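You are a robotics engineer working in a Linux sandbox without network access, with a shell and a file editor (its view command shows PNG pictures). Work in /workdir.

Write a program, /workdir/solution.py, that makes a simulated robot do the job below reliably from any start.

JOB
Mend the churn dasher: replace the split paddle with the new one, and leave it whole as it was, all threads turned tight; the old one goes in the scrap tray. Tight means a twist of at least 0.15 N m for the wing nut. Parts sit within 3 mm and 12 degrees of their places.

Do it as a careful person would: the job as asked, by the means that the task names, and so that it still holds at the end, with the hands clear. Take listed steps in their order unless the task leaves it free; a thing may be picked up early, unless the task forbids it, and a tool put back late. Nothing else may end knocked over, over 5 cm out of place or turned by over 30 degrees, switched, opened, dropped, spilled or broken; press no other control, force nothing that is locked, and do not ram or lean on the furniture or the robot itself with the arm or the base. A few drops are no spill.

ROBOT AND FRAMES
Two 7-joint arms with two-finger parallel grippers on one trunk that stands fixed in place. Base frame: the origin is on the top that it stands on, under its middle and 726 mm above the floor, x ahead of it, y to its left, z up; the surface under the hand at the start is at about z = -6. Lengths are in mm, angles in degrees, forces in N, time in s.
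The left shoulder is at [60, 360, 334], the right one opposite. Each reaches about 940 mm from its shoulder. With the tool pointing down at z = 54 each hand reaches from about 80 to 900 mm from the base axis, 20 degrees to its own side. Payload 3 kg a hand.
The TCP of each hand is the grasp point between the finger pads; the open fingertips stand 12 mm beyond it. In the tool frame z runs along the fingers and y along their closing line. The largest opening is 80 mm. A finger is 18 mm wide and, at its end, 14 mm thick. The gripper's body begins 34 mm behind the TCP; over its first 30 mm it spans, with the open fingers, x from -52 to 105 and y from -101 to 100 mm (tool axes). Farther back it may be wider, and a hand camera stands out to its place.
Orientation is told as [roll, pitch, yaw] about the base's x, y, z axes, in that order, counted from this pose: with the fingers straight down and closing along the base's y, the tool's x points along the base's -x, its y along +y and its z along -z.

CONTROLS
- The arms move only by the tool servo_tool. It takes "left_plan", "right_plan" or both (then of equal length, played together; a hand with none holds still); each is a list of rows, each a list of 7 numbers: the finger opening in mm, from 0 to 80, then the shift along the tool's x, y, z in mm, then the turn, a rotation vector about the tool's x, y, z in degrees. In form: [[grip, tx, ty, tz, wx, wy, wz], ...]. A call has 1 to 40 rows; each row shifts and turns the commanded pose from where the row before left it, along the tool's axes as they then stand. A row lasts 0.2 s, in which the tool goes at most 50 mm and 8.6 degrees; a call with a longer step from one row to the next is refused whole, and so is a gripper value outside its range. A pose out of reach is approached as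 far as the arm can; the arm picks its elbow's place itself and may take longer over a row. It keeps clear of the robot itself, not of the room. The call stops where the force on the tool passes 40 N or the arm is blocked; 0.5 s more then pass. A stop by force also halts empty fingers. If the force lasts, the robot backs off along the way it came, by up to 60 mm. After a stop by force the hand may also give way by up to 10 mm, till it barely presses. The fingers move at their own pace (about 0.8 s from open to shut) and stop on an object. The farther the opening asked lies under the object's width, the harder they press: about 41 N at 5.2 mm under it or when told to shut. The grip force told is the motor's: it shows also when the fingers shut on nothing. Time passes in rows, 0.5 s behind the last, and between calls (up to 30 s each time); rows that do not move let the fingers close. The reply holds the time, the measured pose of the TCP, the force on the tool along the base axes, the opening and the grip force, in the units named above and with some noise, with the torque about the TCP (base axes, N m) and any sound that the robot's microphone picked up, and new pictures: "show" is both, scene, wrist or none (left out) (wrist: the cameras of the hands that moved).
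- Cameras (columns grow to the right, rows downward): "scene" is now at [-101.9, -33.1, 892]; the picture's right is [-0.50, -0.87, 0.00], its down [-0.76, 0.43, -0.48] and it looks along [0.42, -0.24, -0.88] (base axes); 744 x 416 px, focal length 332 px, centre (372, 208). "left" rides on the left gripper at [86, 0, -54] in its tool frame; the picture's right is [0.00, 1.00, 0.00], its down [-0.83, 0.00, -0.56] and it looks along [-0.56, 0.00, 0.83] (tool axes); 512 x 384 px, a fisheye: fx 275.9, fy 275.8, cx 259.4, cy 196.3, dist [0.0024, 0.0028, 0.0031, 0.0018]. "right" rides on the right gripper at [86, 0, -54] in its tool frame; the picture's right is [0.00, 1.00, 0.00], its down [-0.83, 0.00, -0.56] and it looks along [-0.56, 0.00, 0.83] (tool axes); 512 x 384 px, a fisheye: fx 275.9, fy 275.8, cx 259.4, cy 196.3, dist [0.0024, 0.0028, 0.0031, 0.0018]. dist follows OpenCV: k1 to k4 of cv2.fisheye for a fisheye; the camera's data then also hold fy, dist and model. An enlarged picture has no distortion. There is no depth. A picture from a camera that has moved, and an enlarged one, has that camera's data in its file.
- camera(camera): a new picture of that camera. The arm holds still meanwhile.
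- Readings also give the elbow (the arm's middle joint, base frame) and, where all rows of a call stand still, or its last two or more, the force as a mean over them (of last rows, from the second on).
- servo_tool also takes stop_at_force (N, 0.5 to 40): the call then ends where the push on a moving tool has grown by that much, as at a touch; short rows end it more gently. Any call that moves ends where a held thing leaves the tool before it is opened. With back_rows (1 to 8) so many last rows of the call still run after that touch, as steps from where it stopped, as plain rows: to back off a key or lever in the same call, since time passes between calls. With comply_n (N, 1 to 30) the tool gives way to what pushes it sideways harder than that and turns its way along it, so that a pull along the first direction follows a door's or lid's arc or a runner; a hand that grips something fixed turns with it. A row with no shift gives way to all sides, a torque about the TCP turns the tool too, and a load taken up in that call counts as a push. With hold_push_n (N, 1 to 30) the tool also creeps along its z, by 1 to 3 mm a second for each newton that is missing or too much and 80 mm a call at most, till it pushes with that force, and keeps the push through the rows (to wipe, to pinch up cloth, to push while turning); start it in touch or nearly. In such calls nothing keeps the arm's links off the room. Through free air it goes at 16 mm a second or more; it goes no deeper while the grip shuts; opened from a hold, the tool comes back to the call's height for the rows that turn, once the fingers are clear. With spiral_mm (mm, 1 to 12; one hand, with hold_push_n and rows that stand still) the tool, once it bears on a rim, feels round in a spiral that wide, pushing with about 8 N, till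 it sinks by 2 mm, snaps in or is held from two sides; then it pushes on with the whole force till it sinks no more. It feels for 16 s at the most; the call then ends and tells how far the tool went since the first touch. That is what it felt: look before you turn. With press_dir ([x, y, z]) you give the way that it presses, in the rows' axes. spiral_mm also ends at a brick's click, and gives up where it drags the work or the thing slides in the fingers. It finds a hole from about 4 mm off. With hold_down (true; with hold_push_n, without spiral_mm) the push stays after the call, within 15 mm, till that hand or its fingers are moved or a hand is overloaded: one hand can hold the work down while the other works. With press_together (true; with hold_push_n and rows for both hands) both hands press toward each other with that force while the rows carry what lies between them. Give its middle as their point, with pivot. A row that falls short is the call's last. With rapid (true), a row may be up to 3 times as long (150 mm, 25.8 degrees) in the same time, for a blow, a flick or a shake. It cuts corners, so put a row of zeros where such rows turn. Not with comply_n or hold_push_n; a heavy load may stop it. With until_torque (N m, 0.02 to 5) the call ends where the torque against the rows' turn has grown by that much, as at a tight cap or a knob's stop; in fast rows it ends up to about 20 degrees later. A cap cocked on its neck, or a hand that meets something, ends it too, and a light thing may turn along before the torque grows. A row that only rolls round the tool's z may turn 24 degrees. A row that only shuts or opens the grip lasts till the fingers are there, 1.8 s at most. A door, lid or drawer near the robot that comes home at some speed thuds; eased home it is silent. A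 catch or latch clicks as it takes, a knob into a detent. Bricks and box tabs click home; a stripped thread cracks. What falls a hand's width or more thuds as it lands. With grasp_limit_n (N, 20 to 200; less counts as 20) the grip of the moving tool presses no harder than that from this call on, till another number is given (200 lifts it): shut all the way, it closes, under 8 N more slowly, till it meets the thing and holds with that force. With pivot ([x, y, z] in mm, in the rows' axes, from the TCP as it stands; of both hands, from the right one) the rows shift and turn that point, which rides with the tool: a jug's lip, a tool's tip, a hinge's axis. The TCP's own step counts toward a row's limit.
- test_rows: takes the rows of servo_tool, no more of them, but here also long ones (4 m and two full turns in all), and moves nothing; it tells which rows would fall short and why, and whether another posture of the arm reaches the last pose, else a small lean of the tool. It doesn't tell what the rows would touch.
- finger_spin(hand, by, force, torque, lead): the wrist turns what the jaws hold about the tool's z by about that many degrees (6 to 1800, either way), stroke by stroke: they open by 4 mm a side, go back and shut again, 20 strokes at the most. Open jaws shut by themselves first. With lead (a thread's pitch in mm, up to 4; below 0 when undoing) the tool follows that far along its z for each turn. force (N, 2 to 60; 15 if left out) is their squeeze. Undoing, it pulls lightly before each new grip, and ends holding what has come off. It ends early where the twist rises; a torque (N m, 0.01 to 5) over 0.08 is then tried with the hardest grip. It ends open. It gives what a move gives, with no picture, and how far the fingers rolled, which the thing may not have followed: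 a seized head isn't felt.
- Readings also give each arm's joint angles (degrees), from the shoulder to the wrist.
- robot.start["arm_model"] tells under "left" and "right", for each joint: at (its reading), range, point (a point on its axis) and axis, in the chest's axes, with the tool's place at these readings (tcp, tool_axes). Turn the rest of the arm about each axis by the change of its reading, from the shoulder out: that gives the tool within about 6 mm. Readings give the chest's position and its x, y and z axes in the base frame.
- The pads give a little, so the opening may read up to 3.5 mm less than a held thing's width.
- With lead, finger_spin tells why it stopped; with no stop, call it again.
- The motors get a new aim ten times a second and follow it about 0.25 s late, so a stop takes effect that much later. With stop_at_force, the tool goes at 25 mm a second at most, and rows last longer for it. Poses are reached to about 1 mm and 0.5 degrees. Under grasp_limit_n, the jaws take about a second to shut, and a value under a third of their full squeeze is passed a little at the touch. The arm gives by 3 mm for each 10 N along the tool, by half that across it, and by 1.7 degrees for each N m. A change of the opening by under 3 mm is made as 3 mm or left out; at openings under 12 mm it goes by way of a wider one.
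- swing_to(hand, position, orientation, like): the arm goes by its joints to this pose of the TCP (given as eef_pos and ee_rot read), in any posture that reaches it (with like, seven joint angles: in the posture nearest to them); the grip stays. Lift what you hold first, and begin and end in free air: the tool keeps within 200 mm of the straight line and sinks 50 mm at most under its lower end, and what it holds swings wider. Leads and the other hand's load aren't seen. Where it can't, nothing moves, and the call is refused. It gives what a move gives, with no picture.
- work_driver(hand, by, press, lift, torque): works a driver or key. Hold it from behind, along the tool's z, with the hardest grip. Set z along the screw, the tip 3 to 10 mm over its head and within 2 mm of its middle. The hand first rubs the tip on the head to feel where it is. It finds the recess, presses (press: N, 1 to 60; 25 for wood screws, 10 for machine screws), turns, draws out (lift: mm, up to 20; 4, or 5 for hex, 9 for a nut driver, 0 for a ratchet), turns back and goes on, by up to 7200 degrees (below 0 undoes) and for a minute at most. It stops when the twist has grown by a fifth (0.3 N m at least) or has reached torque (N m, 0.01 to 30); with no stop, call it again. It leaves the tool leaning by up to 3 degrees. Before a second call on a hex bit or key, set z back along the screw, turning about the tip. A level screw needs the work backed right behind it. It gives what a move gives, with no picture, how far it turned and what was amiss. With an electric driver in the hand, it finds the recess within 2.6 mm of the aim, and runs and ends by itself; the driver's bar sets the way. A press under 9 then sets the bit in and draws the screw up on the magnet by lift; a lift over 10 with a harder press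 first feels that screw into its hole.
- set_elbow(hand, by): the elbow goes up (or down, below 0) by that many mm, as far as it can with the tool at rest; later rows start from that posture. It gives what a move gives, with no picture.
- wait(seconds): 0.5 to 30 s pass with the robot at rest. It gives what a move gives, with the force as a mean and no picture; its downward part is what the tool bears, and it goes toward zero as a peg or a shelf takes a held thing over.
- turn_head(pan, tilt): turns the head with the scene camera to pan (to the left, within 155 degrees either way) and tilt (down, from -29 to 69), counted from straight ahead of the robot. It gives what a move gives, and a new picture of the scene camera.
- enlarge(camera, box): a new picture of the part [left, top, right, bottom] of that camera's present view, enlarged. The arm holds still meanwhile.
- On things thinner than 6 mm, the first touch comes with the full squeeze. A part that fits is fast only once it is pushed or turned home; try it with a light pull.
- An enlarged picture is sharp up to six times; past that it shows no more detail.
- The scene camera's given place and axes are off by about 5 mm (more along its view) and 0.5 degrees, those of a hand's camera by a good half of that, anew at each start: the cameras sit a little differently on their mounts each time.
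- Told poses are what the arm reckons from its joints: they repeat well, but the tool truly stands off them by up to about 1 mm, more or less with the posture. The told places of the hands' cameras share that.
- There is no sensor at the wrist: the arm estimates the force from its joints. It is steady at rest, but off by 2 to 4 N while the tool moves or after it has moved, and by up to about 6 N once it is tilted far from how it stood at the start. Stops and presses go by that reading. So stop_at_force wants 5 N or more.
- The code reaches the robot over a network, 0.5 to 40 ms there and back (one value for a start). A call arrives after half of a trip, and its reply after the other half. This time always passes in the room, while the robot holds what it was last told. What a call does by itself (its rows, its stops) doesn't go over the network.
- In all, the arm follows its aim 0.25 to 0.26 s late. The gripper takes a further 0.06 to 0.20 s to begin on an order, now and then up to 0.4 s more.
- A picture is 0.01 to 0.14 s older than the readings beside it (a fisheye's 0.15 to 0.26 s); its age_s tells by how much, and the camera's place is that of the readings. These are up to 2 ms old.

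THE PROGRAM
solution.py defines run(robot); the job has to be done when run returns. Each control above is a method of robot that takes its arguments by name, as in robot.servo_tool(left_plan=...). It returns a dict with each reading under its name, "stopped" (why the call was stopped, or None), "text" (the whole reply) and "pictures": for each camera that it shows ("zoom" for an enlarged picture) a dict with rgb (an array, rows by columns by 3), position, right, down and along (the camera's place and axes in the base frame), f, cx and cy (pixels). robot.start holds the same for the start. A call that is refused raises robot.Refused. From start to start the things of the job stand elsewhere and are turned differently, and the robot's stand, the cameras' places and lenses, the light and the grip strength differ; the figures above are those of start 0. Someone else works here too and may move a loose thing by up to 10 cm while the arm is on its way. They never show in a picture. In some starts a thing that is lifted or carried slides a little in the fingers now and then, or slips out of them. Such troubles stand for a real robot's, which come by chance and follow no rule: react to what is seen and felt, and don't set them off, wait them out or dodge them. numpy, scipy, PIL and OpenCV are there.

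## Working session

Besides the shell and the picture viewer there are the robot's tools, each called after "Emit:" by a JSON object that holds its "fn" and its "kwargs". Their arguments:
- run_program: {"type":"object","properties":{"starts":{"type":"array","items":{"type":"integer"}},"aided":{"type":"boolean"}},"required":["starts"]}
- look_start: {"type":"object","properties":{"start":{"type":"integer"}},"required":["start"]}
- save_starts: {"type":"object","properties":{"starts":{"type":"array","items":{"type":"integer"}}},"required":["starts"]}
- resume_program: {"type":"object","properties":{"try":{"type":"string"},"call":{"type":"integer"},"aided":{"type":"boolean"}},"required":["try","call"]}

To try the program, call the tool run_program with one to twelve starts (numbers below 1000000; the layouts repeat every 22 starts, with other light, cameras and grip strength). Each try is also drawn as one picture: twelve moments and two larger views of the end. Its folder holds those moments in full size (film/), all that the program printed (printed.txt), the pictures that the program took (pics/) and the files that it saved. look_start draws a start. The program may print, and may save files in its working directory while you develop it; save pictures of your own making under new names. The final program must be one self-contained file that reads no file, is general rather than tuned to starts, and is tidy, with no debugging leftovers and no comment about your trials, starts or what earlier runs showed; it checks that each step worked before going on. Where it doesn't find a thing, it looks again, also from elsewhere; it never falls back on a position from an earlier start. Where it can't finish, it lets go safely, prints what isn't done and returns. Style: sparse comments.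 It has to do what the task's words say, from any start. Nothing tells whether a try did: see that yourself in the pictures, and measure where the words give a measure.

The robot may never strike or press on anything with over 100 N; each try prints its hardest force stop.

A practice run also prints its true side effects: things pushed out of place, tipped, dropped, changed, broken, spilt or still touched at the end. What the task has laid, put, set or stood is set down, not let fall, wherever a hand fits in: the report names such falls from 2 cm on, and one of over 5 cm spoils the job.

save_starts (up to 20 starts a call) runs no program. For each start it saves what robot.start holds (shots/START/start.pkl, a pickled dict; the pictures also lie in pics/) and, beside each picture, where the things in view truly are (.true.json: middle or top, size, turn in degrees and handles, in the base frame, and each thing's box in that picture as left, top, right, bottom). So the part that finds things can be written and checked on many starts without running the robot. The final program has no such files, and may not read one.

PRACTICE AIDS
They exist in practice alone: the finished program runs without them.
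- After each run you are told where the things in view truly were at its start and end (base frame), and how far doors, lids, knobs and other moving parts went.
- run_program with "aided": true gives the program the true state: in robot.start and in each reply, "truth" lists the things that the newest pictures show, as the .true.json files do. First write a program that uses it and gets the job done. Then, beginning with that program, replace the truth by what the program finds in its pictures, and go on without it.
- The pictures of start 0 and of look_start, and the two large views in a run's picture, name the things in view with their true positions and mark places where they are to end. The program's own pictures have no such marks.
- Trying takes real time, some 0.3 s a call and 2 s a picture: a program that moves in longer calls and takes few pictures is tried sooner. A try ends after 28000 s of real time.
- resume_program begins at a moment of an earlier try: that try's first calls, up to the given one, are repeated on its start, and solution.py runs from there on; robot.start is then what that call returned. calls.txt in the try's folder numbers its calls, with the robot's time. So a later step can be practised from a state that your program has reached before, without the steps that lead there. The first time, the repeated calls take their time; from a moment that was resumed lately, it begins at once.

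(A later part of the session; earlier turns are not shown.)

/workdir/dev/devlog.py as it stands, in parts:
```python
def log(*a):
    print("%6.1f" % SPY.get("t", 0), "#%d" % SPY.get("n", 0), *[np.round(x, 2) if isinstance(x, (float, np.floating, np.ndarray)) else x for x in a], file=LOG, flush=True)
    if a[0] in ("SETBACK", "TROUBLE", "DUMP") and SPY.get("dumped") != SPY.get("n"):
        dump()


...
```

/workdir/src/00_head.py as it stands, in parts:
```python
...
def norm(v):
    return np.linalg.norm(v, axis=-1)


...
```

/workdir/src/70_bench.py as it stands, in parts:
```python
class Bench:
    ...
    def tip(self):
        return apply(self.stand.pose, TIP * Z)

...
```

View /workdir/runs/057_start140/film.png

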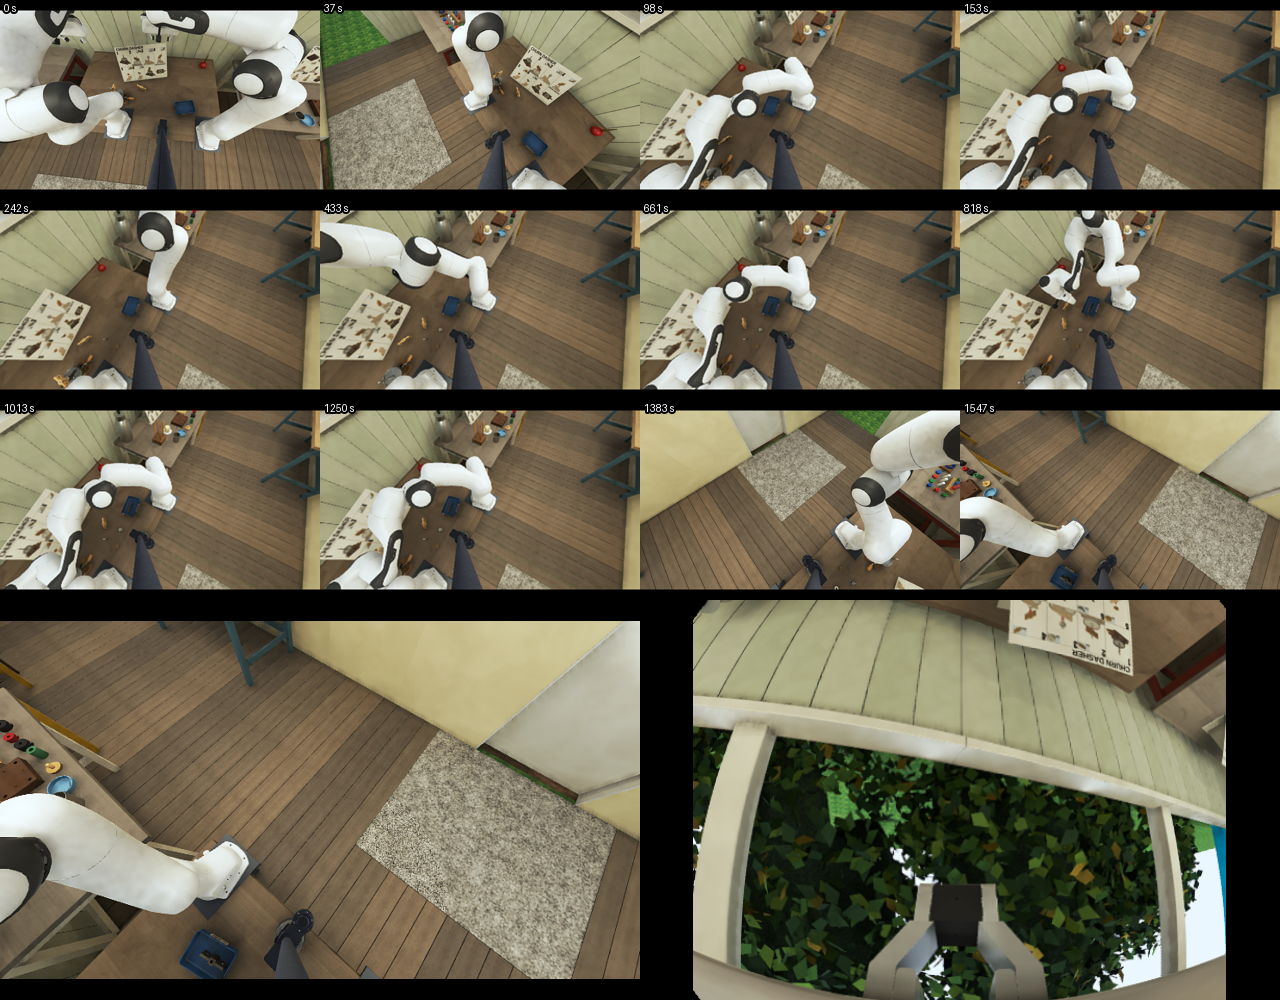

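```bash
cd /workdir; awk '$1+0>=325 && $1+0<=720' runs/057_start162/log.txt | grep -v "truth\|near/far\|hover\|swing [lr]\|shaft\| tip " | awk '!($3=="spot" && $NF<0.45)' | cut -c1-150; awk '$1+0>=930' runs/057_start162/log.txt | grep -v "truth\|near/far\|hover\|swing [lr]\|shaft\| tip " | awk '!($3=="spot" && $NF<0.45)' | cut -c1-150;  awk '$1+0>=580' runs/057_start162/log.txt | grep truth | grep -o "paddle \[[^]]*\]" | sort | uniq -c | sort -rn | head; cat src/35_spot.py
```

```text
 334.2 #194 REFUSED swing_to it found no way there; nothing moved
 334.2 #194 SETBACK the right arm has no room to go on from here
 334.2 #194 plan split paddle 27.4 right [38. -0. 42.] -1.0 [ 215.52 -146.85    2.53]
 399.1 #215 gripped 6.9 [ 0.23 -0.14  0.  ]
 419.5 #224 sight scrap tray 0.83 [-3.44 -4.5  -0.8 ] -0.43
 420.6 #226 held split paddle 0.83 [-0.49  0.43 -0.24] [-0.   -0.27 -0.  ]
 426.5 #229 lowered True [-0.35  0.37  0.32] [-1.7  1.4  1.1]
 432.1 #233 sight split paddle 0.88 [-0.18 -0.22 -0.44] 0.04
 432.1 #233 plan new paddle 19.41 right [-38.   0.  42.] -1.0 [242.85 413.32  78.1 ]
 442.5 #239 sight new paddle 0.94 [ 1.83  1.29 -0.7 ] 0.01
 444.5 #242 sight new paddle 0.05 [ 2.31 -0.77  1.41] 1.79
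 446.9 #243 SETBACK the new paddle is not where it was
 457.7 #254 spot new paddle right [395.06 296.55  -1.9 ] [0. 0. 1.] 0.9
 462.8 #259 spot new paddle right [394.91 296.32  -1.9 ] [0. 0. 1.] 0.86
 462.8 #259 plan new paddle 19.65 right [-38.   0.  42.] -1.0 [242.85 413.32  78.1 ]
 472.3 #263 sight new paddle 0.95 [ 0.73 -0.48 -0.64] -0.03
 474.3 #266 sight new paddle 0.91 [ 0.47 -0.04  0.17] 0.02
 479.4 #270 gripped 7.1 [ 0.08 -0.01  0.07]
 487.9 #277 held new paddle 0.85 [-0.16  0.04 -0.54] [0.   0.24 0.  ]
 493.6 #282 entered 7.17 [ 0.52  0.39 95.33] [-0.4  1.   0. ]
 500.4 #284 lowered False [ 0.32  0.29 -0.87] [-0.5 -0.3  3.1]
 505.9 #285 SETBACK the new paddle did not go down to its seat
 505.9 #285 plan new paddle 14.03 right [-38.01  -0.04  42.38] -1.0 [242.83 413.11  78.1 ]
 525.7 #292 REFUSED swing_to it found no way there; nothing moved
 545.1 #301 held new paddle 0.84 [-0.02 -0.35 -0.11] [ 0.    0.53 -0.  ]
 551.0 #306 entered 7.93 [-0.64  0.21 94.57] [ 0.3  0.7 -0.5]
 557.6 #308 lowered False [-0.04  0.21 -0.73] [-0.4  0.5  1.7]
 563.3 #309 SETBACK the new paddle did not go down to its seat
 563.3 #309 plan new paddle 7.75 right [-38.38   0.31  42.13] -1.0 [ 458.2  -102.19   -1.91]
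 588.4 #319 STOP swing_to stopped (right hand): the held thing left the tool; the commanded pose is now the measured one
 588.4 #319 SETBACK the new paddle slipped out of the fingers
 599.1 #330 spot new paddle right [1101.14 -304.52   44.09] [-1.  0.  0.] 0.46
 601.7 #332 spot new paddle right [ 137.2  -619.23    7.99] [0. 1. 0.] 0.66
 621.5 #346 spot new paddle right [ 614.31 -532.51   44.09] [-1.  0.  0.] 0.63
 630.7 #351 spot new paddle scene [ 308.14 -775.66    7.99] [0. 1. 0.] 0.55
 630.7 #353 spot new paddle scene [ 844.03 -397.9     7.99] [0. 1. 0.] 0.46
 647.8 #361 spot new paddle right [ 303.19 -754.54    7.99] [0. 1. 0.] 0.45
 666.2 #373 spot new paddle scene [244.05  42.    -1.91] [0. 0. 1.] 0.69
 678.9 #379 spot new paddle right [243.19  35.07  -1.91] [0. 0. 1.] 0.77
 678.9 #379 plan new paddle 25.34 right [38. -0. 42.] -1.0 [243.03 413.17  78.09]
 689.9 #384 sight new paddle 0.96 [ 0.09 -0.94 -0.05] -0.08
 691.9 #387 sight new paddle 0.93 [-0.24  0.18 -0.35] 0.03
 697.2 #391 gripped 6.9 [-0.03  0.09  0.21]
 711.7 #396 REFUSED swing_to it found no way there; nothing moved
 930.4 #520 sight spacer 0.55 [-0.39  0.77  0.  ] 0.0
 930.4 #520 plan upper paddle 7.15 left [29. -0. 28.] -0.71 [243.18 413.61 127.71]
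 941.8 #527 sight upper paddle 0.05 [ 5.63 16.56 -0.3 ] 5.14
 942.5 #528 SETBACK the upper paddle is not where it was
1014.2 #572 spot upper paddle scene [   50.65 -1229.38    44.11] [-1.  0.  0.] 0.59
1090.9 #627 spot upper paddle right [ 68.83 812.85   8.01] [0. 1. 0.] 0.58
1158.4 #672 spot upper paddle left [ -81.31 -125.39    8.01] [0. 1. 0.] 0.52
1196.6 #694 TROUBLE the upper paddle is nowhere to be seen
1201.9 #697 cpu 303.68
     61 paddle [305.0, -770.0, 28.0]
     52 paddle [243.0, 414.0, 96.0]
     26 paddle [242.0, 34.0, 16.0]
      4 paddle [263.0, 394.0, 221.0]
      3 paddle [430.0, -21.0, 16.0]
      2 paddle [264.0, 394.0, 221.0]
      2 paddle [263.0, 394.0, 220.0]
      1 paddle [431.0, -21.0, 87.0]


def lattice(xs, ys, z):
    return [(x, y, z) for x in xs for y in ys]


class Overview:
    """A whole picture, with each pixel's colour taken relative to the table's."""

    def __init__(self, view, table, solids, balls, near):
        self.view, self.table, self.near = view, table, near
        self.grid = np.dstack(np.meshgrid(*map(np.arange, view.size)))
        self.ground = view.on_level(self.grid, table)[..., :2]
        self.free = ~self.covered(solids, balls)
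        far = norm(self.ground - near)[self.free]
        colours = np.log(cv2.GaussianBlur(view.rgb, (0, 0), 0.7) + 4)
        red, green, blue = np.moveaxis(colours - np.median(colours[self.free][far <= np.quantile(far, 0.3)], 0), 2, 0)
        self.light, self.pale, self.green = green, blue - red, green - red

    def covered(self, solids, balls=()):
        rays = self.view.rays(self.grid[2::4, 2::4]).astype(np.float32)
        hit, depth = np.zeros(rays.shape[:2], bool), np.full(rays.shape[:2], 25.0)
        for _ in range(40):
            gap = distance(self.view.eye + rays * depth[..., None], solids)
            hit |= gap < 2 + depth / 100
            depth += np.clip(gap, 4, 300)
        for centre, radius in zip(*balls):
            span = norm(centre - self.view.eye)
            if span > radius + 20:
                hit |= rays @ (centre - self.view.eye) > np.sqrt(span**2 - (1.15 * radius) ** 2)
        return cv2.resize(np.uint8(hit), self.view.size, interpolation=cv2.INTER_NEAREST) > 0

    def match(self, evidence, on, off):
        """The pose on the table that best puts the marks on onto the evidence and the marks off beside it."""
        spots = self.ground[(evidence > 0) & self.free & (norm(self.ground) < 1200)]
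        if len(spots) < 50:
            return None, 0.0
        marks = np.vstack([on, off])
        weights = np.r_[np.full(len(on), 0.5 / len(on)), np.full(len(off), -0.5 / len(off))]
        evidence = cv2.GaussianBlur(np.float32(np.clip(evidence, -1, 1) * self.free), (0, 0), 1.5)
        rng, scale = np.random.default_rng(0), np.array([marks[:, 0].max(), marks[:, 0].max(), 1.5])
        trials = np.c_[rng.choice(spots, 30000), rng.uniform(0, 7, 30000)] + rng.normal(0, scale / 2, (30000, 3))
        for spread in (0.15, 0.1, 0.06, 0.03, 0.015, 0.01):
            flat = (marks[:, 0] + 1j * marks[:, 1]) * np.exp(1j * trials[:, 2:]) + trials[:, :1] + 1j * trials[:, 1:2]
            pixels = self.view.pixels(np.dstack([flat.real, flat.imag, 0 * flat.real + marks[:, 2] + self.table]))
            worth = (self.view.sample(pixels, evidence) * self.view.inside(pixels)) @ weights
            best = trials[np.argsort(-worth)[:int(1000 * spread)]]
            trials = np.vstack([best, np.resize(best, (4000, 3)) + rng.normal(0, spread * scale, (4000, 3))])
        return frame((*best[0, :2], self.table), turn(Z, np.degrees(best[0, 2]))), worth.max()

    def tray(self):
        xs, ys = np.linspace(-70, 70, 6), np.linspace(-46, 46, 5)
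        return self.match(5 * (self.pale - 0.65), lattice(xs, ys, 33),
                          lattice(xs, (-68, 68), 33) + lattice((-93, 93), ys, 33))

    def leaflet(self):
        paper = ndimage.minimum_filter(self.light + np.minimum(self.pale, 0.4), 3)
        gutters = lattice((-195, -105, 0, 105, 195), (20, 110, 240), 0) + lattice((40, 110, 180), (285,), 0)
        drawings = lattice((-150, -50, 50, 150), (200,), 0) + lattice((50, 150), (55, 70), 0)
        around = lattice(np.linspace(-190, 190, 5), (-15,), 0) + lattice((-228, 228), (10, 60, 120, 180), 0)
        return self.match(3 * (paper - 0.4), apply(BOARD, gutters), apply(BOARD, drawings + around))

    def wall_votes(self):
        """Points on the table's level, and whether each shows the wall's colour."""
        keep = (self.free & (norm(self.ground) < 1100))[::5, ::5]
        return self.ground[::5, ::5][keep], ((self.green > 0.09) & (self.green > 0.58 * self.pale))[::5, ::5][keep]

    def bare(self):
        groove = ndimage.black_tophat(self.light, 7) > 0.16
        return self.free & (abs(self.light) < 0.6) & (abs(self.pale) < 0.2) & (abs(self.green) < 0.09) & ~groove

    def specks(self, strength, size):
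        """The middles of patches, about size mm across, that stand out by their strength; the clearest first."""
        span = size * self.view.f[0] / (self.view.eye[2] - self.table)
        standing = ndimage.white_tophat(np.maximum(strength, 0), int(50 * span / size))
        weight = np.clip(standing - 0.8, 0, 2) * self.free * (norm(self.ground) < 1350)
        labels, count = ndimage.label(ndimage.distance_transform_edt(weight == 0) < span / 6)
        index = np.arange(1, count + 1)
        middles = np.reshape(ndimage.center_of_mass(weight > 0, labels, index), (-1, 2))[:, ::-1]
        sizes = [max(s.stop - s.start for s in box) for box in ndimage.find_objects(labels)]
        worth = np.minimum(ndimage.sum(weight, labels, index), span**2 / 10)
        worth /= 1 + (norm(self.view.on_level(middles, self.table)[:, :2] - self.near) / 350) ** 2
        return [middles[i] for i in np.argsort(-worth) if 0.3 < sizes[i] / span < 2.6]

    def wood(self):
        return np.minimum(self.light / 0.35, 1 + self.green / 0.03) - np.maximum(self.pale - 0.08, 0) / 0.08

    def dark(self):
        return -self.light / 0.35

    def white(self):
        return np.minimum(self.light / 0.3, self.pale / 0.13)

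    def brass(self):
        return -self.pale / 0.18

    def steel(self):
        return np.maximum(abs(self.light - ndimage.uniform_filter(self.light, 31)) / 0.2, self.pale / 0.1)


def wall_solids(points, votes):
    """The half of the room that lies beyond the wall, if one is in view."""
    best, solids = 150, []
    for yaw in range(0, 360, 2):
        depth = points @ turn(Z, yaw)[:2, 0]
        order = np.argsort(-depth)
        tally = np.cumsum(np.where(votes[order], 1, -1)) * (depth[order] > 100)
        if tally.max() > best:
            best, start = tally.max(), depth[order][tally.argmax()] - 30
            solids = [block((start, 3000), (-3000, 3000), (-800, 2000), frame(R=turn(Z, yaw)))]
    return solids
```

```bash
cd /workdir; awk '$1+0>=535 && $1+0<=740' runs/057_start122/log.txt | grep -v "near/far\|hover" | sed 's/truth.*\(wing nu[^;]*\);.*/\1/' | cut -c1-170 | grep -v "truth"; grep -c "catch the thread\|missed the shaft" runs/04[1-9]*/log.txt runs/052*/log.txt | grep -v ":0"
```

```text
 537.4 #350 lowered True [-0.03  0.46 -1.87] [0.2 1.1 5.5]
 541.6 #354    wing nu [378.0, 94.0, 1.0] 46.0
 541.6 #354 sight brass collar 0.88 [-0.18  0.41 -2.35] 0.0
 541.6 #354 plan wing nut 4.06 right [ 0.  0. 14.] -1.0 [235.98 297.86 166.8 ]
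 544.1 #355 swing right [ 15.6   40.34  54.89 109.14   4.24  40.84  75.07] 2.26 6.55 [ 16.7  39.3  53.6 109.2   6.5  40.8  73.8]
 545.5 #356 swing right [  9.91  40.31  52.11 115.76 -22.65  40.44  59.03] 1.75 5.02 [ 10.7  39.5  51.2 115.9 -20.9  40.1  57.6]
 546.8 #357 swing right [  4.22  40.28  49.34 122.38 -49.54  40.03  43.  ] 1.74 8.52 [  5.8  39.   47.6 122.7 -47.8  38.8  42. ]
 549.1 #360    wing nu [378.0, 94.0, 1.0] 46.0
 549.1 #360 sight wing nut 0.72 [ 1.01  0.55 -0.31] 0.3
 551.1 #363    wing nu [378.0, 94.0, 1.0] 46.0
 551.1 #363 sight wing nut 0.69 [-0.27 -0.15  0.73] 3.47
 556.0 #367 gripped 15.3 [-0.5   0.34  0.04]
 561.2 #369 swing right [ 22.93  48.56  62.14  96.53 -47.45  64.55  -5.49] 2.04 9.13 [ 24.3  47.   60.1  96.5 -45.5  63.8  -6.3]
 562.0 #370 swing right [ 27.31  51.4   63.49  91.52 -48.7   68.58 -13.  ] 1.51 5.57 [ 26.5  52.4  65.   91.6 -50.2  69.2 -12.2]
 564.4 #373    wing nu [236.0, 298.0, 202.0] -158.0
 564.4 #373 shaft 0.56 [236.08 298.15  -6.53] -95.27 3
 564.4 #373 tip 0.73 [ 0.69  0.38 -0.79]
 565.5 #375    wing nu [236.0, 298.0, 202.0] -158.0
 565.5 #375 held wing nut 0.75 [-0.25 -0.33  0.06] [ 0.01  0.49 -2.62]
 570.5 #380 entered 1.32 [-0.18 -0.06  7.68] [-0.3  0.1  0.9]
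 571.8 #381 SETBACK the wing nut missed the shaft
 571.8 #381 plan wing nut 2.0 right [ 0.02  0.38 13.94] -1.0 [236.76 298.52 166.18]
 573.6 #382 swing right [ 24.24  57.7   70.37  90.65 -55.82  72.98 -73.  ] 1.52 5.93 [ 24.9  56.6  69.1  90.5 -54.3  72.4 -73.9]
 576.0 #385    wing nu [236.0, 298.0, 201.0] -95.0
 576.0 #385 shaft 0.53 [236.32 297.82  -5.92] -96.11 3
 576.0 #385 tip 0.73 [-0.46  1.08 -1.06]
 577.2 #387    wing nu [236.0, 298.0, 201.0] -95.0
 577.2 #387 held wing nut 0.77 [-0.07  0.37  0.17] [0.   0.   2.76]
 582.6 #392 entered 1.99 [ 0.04 -0.5   7.01] [-0.4  1.   3.1]
 587.8 #393 wound [0.8 1.6 0.2] [0.04 0.22 0.17]
 588.7 #394 pull 3.1 [-0.1  0.1 -0.8]
 591.3 #396 SETBACK the wing nut did not catch the thread
 591.3 #396 plan wing nut 2.3 right [ 0.09  0.   13.78] -1.0 [351.89  94.96  -6.99]
 592.8 #397 swing right [ 24.15  44.39  59.55  96.81 -41.74  63.63   9.6 ] 1.54 6.49 [ 25.   43.2  58.1  97.  -40.2  63.    8.7]
 594.5 #398 swing right [ -1.8   44.71  57.37 124.51 -58.12  43.96  11.  ] 2.02 11.77 [ -0.1  42.8  55.5 124.9 -56.1  42.4   9.9]
 595.5 #400    wing nu [351.0, 94.0, 73.0] 82.0
 595.5 #400 held wing nut 0.77 [ 0.4  -0.28  0.31] [-0.    0.21 -2.27]
 602.0 #403 lowered True [ 0.53  0.07 -1.68] [-0.6  0.4  3. ]
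 607.7 #407    wing nu [352.0, 94.0, 1.0] 82.0
 607.7 #407 sight wing nut 0.65 [-0.01  0.08 -0.9 ] -1.0
 607.7 #407 plan wing nut 3.62 right [ 0.  0. 14.] -1.0 [235.86 298.9  166.51]
 609.8 #408 swing right [  2.92  40.59  52.2  124.87 -52.6   40.34  11.  ] 1.2 5.41 [  2.   41.4  53.1 124.7 -53.8  40.9  11.9]
 611.5 #411    wing nu [352.0, 94.0, 1.0] 82.0
 611.5 #411 sight wing nut 0.67 [ 0.09  0.08 -0.02] -0.02
 613.5 #414    wing nu [352.0, 94.0, 1.0] 82.0
 613.5 #414 sight wing nut 0.65 [-0.   -0.26  0.13] -1.17
 618.5 #418 gripped 15.3 [0.7  0.18 0.65]
 623.8 #420 swing right [ 24.41  46.11  59.29  97.11 -44.48  62.76 -36.52] 0.49 2.7 [ 24.9  45.8  58.8  97.  -44.   62.7 -36.9]
 624.7 #421 swing right [ 29.84  48.13  58.98  91.69 -44.21  66.22 -45.  ] 1.08 4.36 [ 30.4  47.3  57.9  91.9 -43.2  65.7 -45.3]
 627.0 #424    wing nu [236.0, 299.0, 202.0] -123.0
 627.0 #424 shaft 0.51 [235.84 297.27  -7.26] -95.82 3
 627.0 #424 tip 0.64 [ 0.12  0.86 -0.78]
 628.2 #426    wing nu [236.0, 299.0, 202.0] -123.0
 628.2 #426 held wing nut 0.72 [-0.25 -0.19 -0.5 ] [0.   0.64 0.27]
 633.3 #431 entered 1.86 [-0.27 -0.15  7.14] [-0.9 -0.1  0.9]
 638.5 #432 wound [-1.4  0.3  1.1] [-0.14  0.01  0.13]
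 639.4 #433 pull 3.5 [-0.5  0.3 -1.2]
 642.1 #435 SETBACK the wing nut did not catch the thread
 642.1 #435 plan wing nut 2.89 right [ 0.09  0.19 14.4 ] -1.0 [235.96 298.13 165.46]
 645.0 #436 swing right [ 41.67  35.49  40.87  92.92 -25.48  60.8  -25.73] 0.29 1.83 [ 41.9  35.2  40.6  93.1 -25.4  60.6 -25.5]
 647.1 #437 swing right [ 44.24  36.53  37.25  93.57 -24.25  58.41 -85.  ] 1.05 2.68 [ 43.5  36.9  38.3  93.5 -25.2  58.7 -84.3]
 649.6 #440    wing nu [235.0, 297.0, 201.0] -85.0
 649.6 #440 shaft 0.53 [236.12 297.93  -5.94] -96.01 3
 649.6 #440 tip 0.72 [-0.29  1.05 -1.01]
 650.8 #442    wing nu [235.0, 297.0, 201.0] -85.0
 650.8 #442 held wing nut 0.71 [0.78 0.26 0.56] [ 0.03  1.86 12.7 ]
 656.0 #447 entered 2.66 [-0.44 -0.02  6.34] [1.2 0.3 0.2]
 661.5 #448 wound [1.9 1.4 4. ] [ 0.04  0.24 -0.03]
 662.4 #449 pull 2.0 [-0.1  0.5 -0.4]
 665.5 #451 SETBACK the wing nut did not catch the thread
 665.5 #451 plan wing nut 2.33 right [-1.14  0.14 13.81] -1.0 [378.89  94.96  -6.95]
 667.0 #452 swing right [ 49.93  28.26  22.45 104.12 -13.09  47.57  -2.81] 1.15 3.37 [ 51.   27.9  21.3 104.2 -12.5  47.6  -3.3]
 668.3 #453 swing right [ 34.75  26.9   18.54 127.09 -16.78  25.89  -5.  ] 0.31 0.73 [ 34.9  26.9  18.4 127.  -16.6  26.2  -5.1]
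 669.4 #455    wing nu [379.0, 96.0, 73.0] 95.0
 669.4 #455 held wing nut 0.67 [ 1.5  -0.66  0.01] [0.06 0.59 9.35]
 675.8 #458 lowered True [-0.91 -0.07 -2.23] [0.5 0.1 2.2]
 681.5 #462    wing nu [377.0, 94.0, 1.0] 94.0
 681.5 #462 sight wing nut 0.64 [-0.14 -0.19 -0.07] 2.84
 681.5 #462 plan wing nut 3.65 right [ 0.  0. 14.] -1.0 [235.82 298.98 166.55]
 683.8 #463 swing right [ 35.35  27.67  18.51 125.25 -17.68  29.52 -29.  ] 0.52 1.1 [ 34.9  27.7  19.  125.2 -18.2  29.8 -28.7]
 685.5 #466    wing nu [377.0, 94.0, 1.0] 94.0
 685.5 #466 sight wing nut 0.67 [-0.19  0.71 -0.55] 1.78
 687.6 #469    wing nu [377.0, 94.0, 1.0] 94.0
 687.6 #469 sight wing nut 0.71 [ 0.23 -0.42  0.5 ] -5.39
 692.5 #473 gripped 15.3 [ 0.11 -0.18  0.1 ]
 697.4 #475 swing right [ 49.46  31.61  26.06  98.79 -16.85  53.46 -28.8 ] 1.34 3.19 [ 48.3  31.7  27.4  98.9 -17.7  53.5 -28.2]
 698.3 #476 swing right [ 52.58  33.57  26.93  93.79 -17.41  56.85 -29.  ] 1.47 4.38 [ 51.3  34.   28.4  93.7 -18.4  57.2 -28.4]
 700.9 #479    wing nu [235.0, 299.0, 202.0] -154.0
 700.9 #479 shaft 0.54 [235.68 298.18  -6.42] -95.27 3
 700.9 #479 tip 0.74 [ 0.68  0.38 -0.77]
 702.1 #481    wing nu [235.0, 299.0, 202.0] -154.0
 702.1 #481 held wing nut 0.76 [ 0.55 -0.35  0.59] [ 0.01  0.1  -1.44]
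 707.5 #486 entered 2.11 [-0.63 -0.26  6.89] [0.3 0.2 2.1]
 712.7 #487 wound [0.3 0.2 4.2] [-0.03 -0.15  0.15]
 713.6 #488 pull 3.0 [0.9 1.6 0.5]
 716.4 #490 SETBACK the wing nut did not catch the thread
 716.4 #490 plan wing nut 3.2 right [-0.58  0.34 13.41] -1.0 [236.36 298.55 166.3 ]
 718.4 #491 swing right [ 54.73  32.13  24.41  92.61 -15.56  59.29  28.59] 0.17 1.2 [ 54.9  32.2  24.3  92.5 -15.4  59.3  28.7]
 719.7 #492 swing right [ 45.82  35.78  35.31  93.82 -23.51  57.89   3.  ] 0.61 2.02 [ 46.3  35.5  34.7  93.9 -22.9  57.8   3. ]
 722.1 #495    wing nu [235.0, 298.0, 202.0] -177.0
 722.1 #495 shaft 0.57 [236.15 298.25  -6.02] -96.73 3
 722.1 #495 tip 0.72 [ 0.84 -0.14 -0.85]
 723.2 #497    wing nu [235.0, 298.0, 202.0] -177.0
 723.2 #497 held wing nut 0.74 [ 0.58 -0.15  0.17] [-0.04  0.26 10.59]
 728.5 #502 entered 4.57 [-0.76  0.18  4.43] [-0.1  2.3  1.4]
 733.8 #503 wound [-2.1 -5.2  1.3] [-0.07  0.35 -0.09]
 734.7 #504 pull 0.0 [-1.9 -2.4 -4.5]
 739.5 #509    wing nu [235.0, 298.0, 180.0] 18.0
 739.5 #509 shaft 0.46 [236.11 297.76  -5.58] -94.98 3
 739.5 #509 tip 0.28 [1.57 0.98 1.55]
 739.5 #509 nut 0.72 [  0.13  -0.2  175.91] 17.31
```

```bash
cd /workdir; grep "calib\|locate\|shaft \| tip \|entered\|lowered\|sight\|plan\| nut 0" runs/057_start122/log.txt | grep -v truth | awk '$1+0<545' | cut -c1-110 | grep -v "sight wing\|sight split\|sight scrap"; cat src/25_fit.py src/30_shapes.py
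```

```text
  31.1 #14 calibrate right 0.86 [-2.23 -0.45  0.2 ]
  35.9 #18 locate 0.75 [235.7  297.52  -9.03] -95.76
  37.2 #20 locate 0.74 [235.73 297.5   -8.98] -95.75
  47.3 #23 shaft 0.65 [235.85 298.31  -8.72] -95.71 3
  47.3 #23 tip 0.0 [0. 0. 0.]
  47.3 #23 nut 0.69 [ -0.12   0.2  173.36] -97.1
  51.9 #27 at nut 0.0 [-0.75 -0.01 -0.18]
  58.0 #31 at nut 0.34 [-0.35 -0.21  0.28]
  64.7 #35 at nut 0.84 [-0.35 -0.11 -0.42]
 149.7 #91 plan wing nut 2.42 right [ 0.  0. 14.] -1.0 [378.89  94.96  -8.72]
 153.7 #95 held wing nut 0.71 [ 1.21 -0.06  0.08] [-0.01  0.21  6.49]
 159.2 #98 lowered True [-0.48 -0.21 -0.5 ] [0.6 0.4 2.5]
 165.2 #102 plan brass collar 5.93 right [ 0.  0. 15.] -0.71 [270.89  67.96  -8.72]
 171.5 #107 shaft 0.63 [235.61 297.94  -8.72] -95.54 2
 171.5 #107 tip 0.88 [-0.16 -0.08  0.02]
 173.6 #110 shaft 0.67 [235.37 298.17  -8.7 ] -95.65 2
 173.6 #110 tip 0.83 [-0.08 -0.12  0.02]
 190.9 #122 lowered True [-0.06 -0.2  -0.6 ] [0.3 1.  2.2]
 196.5 #126 sight brass collar 0.75 [ 0.28 -0.08  0.01] 0.0
 196.5 #126 plan upper paddle 5.58 right [ 0.  0. 29.] -1.0 [135.89  94.96  -8.68]
 204.2 #132 shaft 0.66 [236.24 298.13  -8.08] -95.55 3
 204.2 #132 tip 0.71 [-0.37  0.15  0.26]
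 206.3 #135 shaft 0.72 [236.34 298.06  -8.29] -95.55 3
 206.3 #135 tip 0.71 [-0.27  0.06  0.23]
 226.3 #147 lowered True [ 0.91  0.07 -0.82] [-0.3 -0.1  2.1]
 231.6 #151 sight upper paddle 0.94 [ 0.32 -0.34  0.1 ] 0.12
 231.6 #151 plan spacer 6.18 right [ 0.  0. 15.] -0.71 [351.89 -40.04  -8.05]
 239.9 #157 shaft 0.6 [235.91 297.64  -8.05] -95.82 2
 239.9 #157 tip 0.77 [-0.06 -0.12  0.02]
 241.9 #160 shaft 0.64 [235.53 297.69  -8.03] -95.87 2
 241.9 #160 tip 0.71 [-0.01 -0.13  0.01]
 261.8 #171 lowered True [ 1.04  0.   -0.87] [0.7 1.5 4.5]
 267.5 #175 sight spacer 0.67 [ 0.05  0.37 -0.28] 0.0
 267.5 #175 plan split paddle 17.47 right [42. -0. 32.] -0.64 [432.89 391.96  -8.02]
 294.2 #182 shaft 0.64 [235.77 297.76  -8.02] -96.02 2
 294.2 #182 tip 0.81 [-0.25 -0.05  0.01]
 296.2 #185 shaft 0.62 [235.46 297.86  -8.02] -95.94 2
 296.2 #185 tip 0.82 [-0.15 -0.04 -0.01]
 321.2 #197 lowered True [ 1.14  0.38 -0.67] [1.3 2.4 3.6]
 326.7 #201 plan split paddle 7.25 right [27. -0. 28.] -0.91 [180.69 -95.28  -4.98]
 356.6 #223 lowered True [ 0.35  0.16 -0.15] [-1.2 -0.6  1.2]
 362.0 #227 plan new paddle 16.9 right [-42.   0.  32.] -0.64 [235.31 297.83  71.97]
 382.8 #235 sight new paddle 0.97 [ 0.85  0.56 -0.08] 0.23
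 384.9 #238 sight new paddle 0.96 [ 0.07 -0.38  0.24] -0.01
 404.4 #250 shaft 0.6 [235.38 297.75  -8.03] -96.33 2
 404.4 #250 tip 0.85 [-0.01 -0.01 -0.  ]
 411.2 #257 entered 7.11 [-0.61  0.73 95.39] [1.3 2.  3. ]
 417.8 #259 lowered True [-0.51 -0.77 -1.41] [1.8 2.8 4.8]
 425.7 #263 sight new paddle 0.83 [ 0.01  0.18 -0.68] 0.24
 425.7 #263 plan spacer 4.89 right [ 0.  0. 15.] -0.71 [235.37 297.74 107.67]
 433.4 #268 sight spacer 0.68 [ 0.62 -0.24  0.34] 0.0
 435.4 #271 sight spacer 0.78 [-0.12 -0.02 -0.27] 0.0
 446.6 #279 shaft 0.52 [235.69 297.44  -8.03] -95.81 2
 446.6 #279 tip 0.7 [ 0.34  0.02 -0.  ]
 453.3 #286 entered 6.54 [-0.84  0.09 60.26] [-0.1  0.9  3.3]
 458.2 #288 lowered True [ 0.46  0.19 -0.84] [-0.2 -0.1  5. ]
 464.5 #292 sight spacer 0.59 [ 0.15  0.13 -0.53] 0.0
 464.5 #292 plan upper paddle 4.76 right [ 0.  0. 29.] -1.0 [236.02 297.46 121.57]
 472.2 #298 sight upper paddle 0.93 [0.11 0.09 0.14] 0.01
 474.3 #301 sight upper paddle 0.9 [-0.28 -0.04 -0.37] 0.02
 487.2 #310 shaft 0.53 [236.61 297.75  -6.7 ] -94.82 3
 487.2 #310 tip 0.75 [-0.09  0.04  0.06]
 494.1 #317 entered 6.64 [ 0.07  0.31 46.26] [0.9 0.3 0.8]
 498.9 #319 lowered True [-0.93  0.21 -2.14] [-3.3  0.6  3.1]
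 505.9 #324 sight upper paddle 0.87 [-0.77  0.09 -2.41] 3.92
 505.9 #324 plan brass collar 4.19 right [ 0.  0. 15.] -0.71 [236.52 297.79 158.86]
 513.6 #329 sight brass collar 0.72 [-0.1  -0.5   0.08] 0.0
 515.7 #332 sight brass collar 0.75 [0.14 0.06 0.1 ] 0.0
 527.5 #341 shaft 0.49 [235.62 297.57  -6.64] -95.77 2
 527.5 #341 tip 0.81 [ 0.36  0.29 -0.06]
 534.4 #348 entered 7.57 [-0.03  0.56  9.43] [1.  2.3 4.2]
 537.4 #350 lowered True [-0.03  0.46 -1.87] [0.2 1.1 5.5]
 541.6 #354 sight brass collar 0.88 [-0.18  0.41 -2.35] 0.0
 541.6 #354 plan wing nut 4.06 right [ 0.  0. 14.] -1.0 [235.98 297.86 166.8 ]
class Shape:
    """The edges that a thing shows in a picture, and the solids that fill it."""

    def __init__(self, solids=(), spacing=1.5):
        self.solids, self.spacing = list(solids), spacing
        self.points, self.tangents, self.barrels = np.zeros((0, 3)), np.zeros((0, 3)), []

    def add(self, points, tangents):
        self.points = np.vstack([self.points, points])
        self.tangents = np.vstack([self.tangents, np.broadcast_to(tangents, points.shape)])
        return self

    def path(self, *corners):
        for a, b in zip(np.array(corners[:-1], float), np.array(corners[1:], float)):
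            count = max(1, int(norm(b - a) / self.spacing))
            self.add(a + np.outer((np.arange(count) + 1) / (count + 1), b - a), unit(b - a))
        return self

    def circle(self, radius, z, T=np.eye(4)):
        a = np.linspace(0, 2 * np.pi, max(20, int(2 * np.pi * radius / self.spacing)), endpoint=False)
        ring = np.c_[np.cos(a), np.sin(a), 0 * a]
        return self.add(apply(T, radius * ring + z * Z), np.cross(Z, ring) @ T[:3, :3].T)

    def barrel(self, radius, low, high):
        self.barrels.append((np.eye(4), radius, low, high))
        return self

    def join(self, other, T=np.eye(4)):
        self.solids += placed(T, other.solids)
        self.barrels += [(T @ own, *rest) for own, *rest in other.barrels]
        return self.add(apply(T, other.points), other.tangents @ T[:3, :3].T)

    def seen(self, view, T, blockers=()):
        """The unhidden edge points and their tangents, in the shape's own frame."""
        eye = apply(inverse(T), view.eye)
        outline = Shape(spacing=self.spacing).add(self.points, self.tangents)
        for own, radius, low, high in self.barrels:
            toward = apply(inverse(own), eye) * (1, 1, 0)
            if norm(toward) > 1.5 * radius:
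                for side in (1, -1):
                    rim = turn(Z, side * np.degrees(np.arccos(radius / norm(toward)))) @ unit(toward) * radius
                    outline.path(*apply(own, [rim + low * Z, rim + high * Z]))
        rays = unit(eye - outline.points)
        keep = view.inside(view.pixels(apply(T, outline.points)), 4) & (norm(np.cross(rays, outline.tangents)) > 0.3)
        points, tangents = outline.points[keep], outline.tangents[keep]
        probes = points[:, None] + rays[keep, None] * np.geomspace(0.8, 120, 28)[:, None]
        free = distance(probes, self.solids + placed(inverse(T), blockers)).min(1, initial=1) > -0.05
        return points[free], tangents[free]


def edge_profiles(view, pixels, normals, reach, step):
    """Along each normal: the offsets tried, how clear an edge lies at each, and its exact offset."""
    offsets = np.arange(-np.ceil(reach / step) - 2, np.ceil(reach / step) + 3) * step
    blur = max(0.8, step)
    image = cv2.GaussianBlur(view.rgb, (0, 0), blur)
    line = pixels[:, None] + offsets[:, None] * normals[:, None]
    along = 2 * blur * normals[:, None, ::-1] * (1, -1)
    before, middle, after = (view.sample(line + k * along, image) for k in (-1, 0, 1))
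    rise = norm(np.gradient(before + middle + after, axis=1)) * blur / (3 * step)
    skew = norm(after - before) / 4
    left, right = np.roll(rise, 1, 1), np.roll(rise, -1, 1)
    peak = (rise > left) & (rise >= right) & (rise > 1.8 * skew)
    peak[:, [0, -1]] = False
    exact = offsets + step * peak * (right - left) / (2 * np.maximum(2 * rise - left - right, 1e-6))
    return offsets, peak * rise**2 / (rise**2 + 6.0**2), exact


def moved(T, pivot, twist):
    R = turn(twist[3:], 1)
    return frame(pivot + twist[:3] - R @ pivot, R) @ T


def freedom(slides=(), turns=()):
    """The ways in which a fit may move a shape: each vector as long as the search, in mm or degrees."""
    return np.array([np.r_[v, 0, 0, 0] for v in slides] + [np.r_[0, 0, 0, w] for w in turns], float)


def fit(view, shape, T, ways, blockers=(), rough=False):
    """Lays the shape's edges on the picture's. Returns the pose and the share of edges that match."""
    rng = np.random.default_rng(0)

    def measure():
        world = apply(T, points)
        pivot, pixels = world.mean(0), view.pixels(world)
        normals = unit(view.pixels(apply(T, points + 0.1 * tangents)) - pixels)[:, ::-1] * (1, -1)
        flow = [view.pixels(apply(moved(T, pivot, way / 100), points)) - pixels for way in ways]
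        return pivot, pixels, normals, 100 * (np.array(flow) * normals).sum(-1).T

    wander = np.inf
    for _ in range(2 if rough else 4):
        points, tangents = shape.seen(view, T, blockers)
        if len(points) < 16:
            return T, 0.0
        pivot, pixels, normals, J = measure()
        _, effect, modes = np.linalg.svd(J / np.sqrt(len(J)), full_matrices=False)
        extent = np.minimum(1 if wander == np.inf else 0.7, wander / np.maximum(effect, 1e-6))
        modes = modes * extent[:, None]
        gain = J @ modes.T
        width = max(1.0, (effect * extent).max() / 7)
        offsets, clear, _ = edge_profiles(view, pixels, normals, norm(gain).max() * 1.5 + 2 * width, width / 2)
        table = ndimage.grey_dilation(clear, structure=-(np.arange(-3, 4)[None] / 4) ** 2)
        table[:, [0, -1]] = 0
        trials = rng.uniform(-1, 1, (400 * len(ways), len(ways)))
        for spread in (0.2, 0.1, 0.05, 0.02):
            bins = np.clip(np.rint((trials @ gain.T - offsets[0]) / (width / 2)), 0, len(offsets) - 1).astype(int)
            worth = table[np.arange(len(J)), bins].mean(1) - 0.005 * (trials**2).sum(1)
            best = trials[np.argsort(-worth)[:20]]
            trials = np.vstack([best, np.repeat(best, 20, 0) + rng.normal(0, spread, (400, len(ways)))])
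        T = moved(T, pivot, best[0] @ modes @ ways)
        wander = 2.5 * width
        if width == 1.0:
            break
    points, tangents = shape.seen(view, T, blockers)
    if len(points) < 16:
        return T, 0.0
    for width in (2.5, 2.0, 1.5, 1.5):
        pivot, pixels, normals, J = measure()
        _, clear, exact = edge_profiles(view, pixels, normals, 3 * width, 0.5)
        trust = clear * np.exp(-0.5 * (exact / width) ** 2)
        weight, miss = trust.max(1), exact[np.arange(len(J)), trust.argmax(1)]
        change = np.linalg.solve((J.T * weight) @ J + np.eye(len(ways)), J.T @ (weight * miss))
        T = moved(T, pivot, change @ ways)
    return T, float(weight.mean())




def best_fit(view, shape, starts, ways, blockers=()):
    rough = sorted((fit(view, shape, T, ways, blockers, True) for T in starts), key=lambda found: -found[1])
    return max((fit(view, shape, T, ways * 0.6, blockers) for T, _ in rough[:3]), key=lambda found: found[1])
def finger_shape(opening):
    shape = Shape(spacing=0.8)
    outlines = [((8.7, 9.35, -5), (8.7, 9.35, 7)), ((8.7, 14.25, -5), (8.7, 14.2, 7)),
                ((6.5, 1, 11.45), (6.5, 12, 11.75)), ((-8.7, 0.5, -5.3), (-8.7, 7, -5.45)),
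                ((-8, -0.4, -5.7), (-3, -0.4, -5.7)), ((-8, 7.95, -5.7), (8, 7.95, -5.7)),
                ((9, 17.6, -9), (10, 23.95, -20))]
    for side in (1, -1):
        for outline in outlines:
            shape.path(*[(x, side * (opening / 2 + y), z) for x, y, z in outline])
    return shape.join(Shape(spacing=3).path((17.4, -24, -35), (17.4, 24, -35)))


def hand_solids(opening):
    solids = [block((-19, 19), (-102, 102), (-95, -34))]
    for side in (1, -1):
        for x, y, z in ((9.5, (0.2, 15), (-7, 12.5)), (10, (7, 21), (-17, -5)), (11, (10, 26), (-35, -15))):
            solids.append(block((-x, x), side * (opening / 2 + np.array(y)), z))
    return solids


def paddle_shape():
    shape = Shape([block((-46, 46), (-4, 4), (0, 36)), block((-9.9, 9.9), (-9.9, 9.9), (0, 36))], 2.0)
    quarter = [(0, 9.9), (9.9, 9.9), (9.9, 4), (46, 4), (46, 0)]
    for sx in (1, -1):
        for sy in (1, -1):
            for z in (0, 36):
                shape.path(*[(sx * x, sy * y, z) for x, y in quarter])
                shape.join(Shape(spacing=1).path((0, sy * 4.45, z), (sx * 4.45, sy * 4.45, z), (sx * 4.45, 0, z)))
                shape.join(Shape(spacing=1).path((sx * 46, 0, z), (sx * 46, sy * 4, z)))
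            for x, y in quarter[1::2]:
                shape.path((sx * x, sy * y, 0), (sx * x, sy * y, 36))
            shape.circle(5, 4, frame((sx * 29, 0, 18), turn(X, 90 * sy)))
    return shape


def ring_shape(radius, bore, height, bevel=0.6):
    shape = Shape([drum(radius - bevel, (0, height)), drum(radius, (bevel, height - bevel))])
    for face, edge in ((0, bevel), (height, height - bevel)):
        shape.circle(radius, edge).circle(radius - bevel, face).circle(bore + bevel, face)
    return shape.barrel(radius, bevel, height - bevel)


def nut_shape():
    shape = ring_shape(8.0, 3.35, 12)
    for sx in (1, -1):
        for y in (1.5, -1.5):
            for line in (((8.3, 3.3), (18.3, 9.8)), ((14.8, 19.1), (7.6, 12.4))):
                shape.path(*[(sx * x, y, z) for x, z in line])
        shape.path((sx * 19.1, 0, 11.5), (sx * 19.1, 0, 17.5))
        shape.solids.append(block((-7, 6.5), (-1.5, 1.5), (-3.4, 3.4), frame((sx * 12, 0, 11.3), turn(Y, -39 * sx))))
    return shape


def tip_shape():
    shape = Shape([drum(2.8, (161, TIP - 1.7)), drum(2, (161, TIP))], 0.5)
    return shape.circle(2, TIP).circle(3, TIP - 1.7).barrel(2.85, 165, TIP - 2)


def shaft_shape():
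    shape = Shape([block((-4, 4), (-4, 4), (80, 161.4))]).join(tip_shape())
    for x in (4, -4):
        for y in (4, -4):
            shape.join(Shape(spacing=3).path((x, y, 82), (x, y, 161)))
    return shape


def stand_shape():
    shape = Shape([block((-86, 86), (-50, 50), (0, 13)), block((-108, 108), (-16, 16), (0, 13)), drum(56, (0, 69)),
                   block((0, 137), (-24, 24), (10, 54)), drum(11, (69, 80))], 5.0)
    return shape.circle(55, 70).circle(52.5, 70).join(shaft_shape())


def tray_shape():
    shape = Shape([block((-80, 80), (-55, 55), (0, 4))], 4.0)
    for side in (1, -1):
        for x, y in ((80, 55), (77, 52)):
            shape.path((side * x, -42, 35), (side * x, 42, 35)).path((-67, side * y, 35), (67, side * y, 35))
        shape.solids += [block((side * 77, side * 80), (-55, 55), (0, 35)),
                         block((-80, 80), (side * 52, side * 55), (0, 35))]
    return shape


BOARD = frame((0, -95, 0), turn(X, 61))
LEAFLET = [block((-225, 225), (-10, 315), (-25, 15), BOARD), block((-225, 225), (-95, 110), (0, 15)),
           block((-225, 225), (30, 110), (0, 240))]
```

```bash
cd /workdir/dev; cat > t51.py <<'EOF'
import glob,re,sys,numpy as np,collections
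S=collections.defaultdict(list); E=collections.defaultdict(list)
for f in sorted(sum([glob.glob(f'../runs/{b}*/log.txt') for b in sys.argv[1:]],[])):
    L=[l for l in open(f) if 'truth' not in l]; z=None; part=None
    for i,l in enumerate(L):
        w=re.sub(r'[\[\]]',' ',l).split()
        if len(w)<3: continue
        if w[2]=='locate': z=float(w[6])
        if w[2]=='plan': part=w[3]
        if w[2]=='shaft':
            nxt=L[i+2].split()[2] if i+2<len(L) else ''
            t=re.sub(r'[\[\]]',' ',L[i+1]).split(); tip=np.array(t[4:7],float)
            key=('held '+part if nxt=='near/far' else 'nut' if nxt=='nut' else 'pick '+str(part),w[-1])
            S[key].append((float(w[6])-z,np.linalg.norm(tip) if float(t[3])>.4 else 0)); zs=float(w[6])+tip[2]*(float(t[3])>.4)
        if w[2]=='entered': E[part].append(float(w[3]))
        if w[2]=='sight' and 'lowered' in L[i-1] and 'entered' in L[i-2]: S[('seat '+part,'')].append((zs+float(w[-2])-z,float(w[-2])))
for k in sorted(S):
    a=np.array(S[k]); print(k,len(a),'dz mean %.2f sd %.2f range %.1f %.1f | tip mean %.2f max %.2f'%(a[:,0].mean(),a[:,0].std(),a[:,0].min(),a[:,0].max(),a[:,1].mean(),abs(a[:,1]).max()))
print(np.round(sorted(E['wing']),1))
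EOF
python3 t51.py 041 048 052 057
```

```text
('held brass', '2') 29 dz mean 0.33 sd 0.84 range -0.9 2.3 | tip mean 0.29 max 1.07
('held new', '2') 50 dz mean 0.23 sd 0.53 range -0.8 1.5 | tip mean 0.10 max 1.40
('held spacer', '2') 31 dz mean 0.23 sd 0.59 range -0.8 1.5 | tip mean 0.28 max 1.08
('held upper', '2') 21 dz mean -0.02 sd 0.45 range -0.8 0.8 | tip mean 0.19 max 0.84
('held upper', '3') 9 dz mean 1.38 sd 0.90 range -0.6 2.3 | tip mean 0.15 max 0.50
('held wing', '3') 34 dz mean 0.75 sd 1.19 range -1.2 3.1 | tip mean 0.58 max 1.58
('nut', '3') 176 dz mean -0.00 sd 0.87 range -3.1 3.4 | tip mean 0.06 max 1.70
('pick brass', '2') 68 dz mean 0.04 sd 0.39 range -0.8 0.9 | tip mean 0.10 max 0.22
('pick spacer', '2') 64 dz mean 0.25 sd 0.58 range -0.7 1.5 | tip mean 0.19 max 0.63
('pick split', '2') 66 dz mean 0.26 sd 0.59 range -0.8 1.5 | tip mean 0.22 max 0.82
('pick upper', '2') 48 dz mean -0.01 sd 0.44 range -0.8 1.0 | tip mean 0.18 max 0.49
('pick upper', '3') 20 dz mean 0.76 sd 0.37 range 0.0 1.5 | tip mean 0.20 max 0.73
('seat brass', '') 29 dz mean 0.09 sd 0.42 range -0.7 1.6 | tip mean -0.23 max 2.35
('seat new', '') 29 dz mean 0.08 sd 0.67 range -0.9 2.0 | tip mean -0.18 max 2.28
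('seat spacer', '') 31 dz mean 0.32 sd 0.52 range -1.1 1.9 | tip mean 0.09 max 1.11
('seat upper', '') 29 dz mean 0.26 sd 0.44 range -0.9 1.4 | tip mean -0.16 max 2.41
[1.3 1.8 1.9 2.  2.  2.1 2.1 2.4 2.6 2.7 2.7 2.8 2.8 2.8 2.9 2.9 3.  3.
 3.  3.  3.1 3.1 3.2 3.2 3.2 3.3 3.4 3.4 3.4 3.6 3.7 3.8 4.2 4.6]
```

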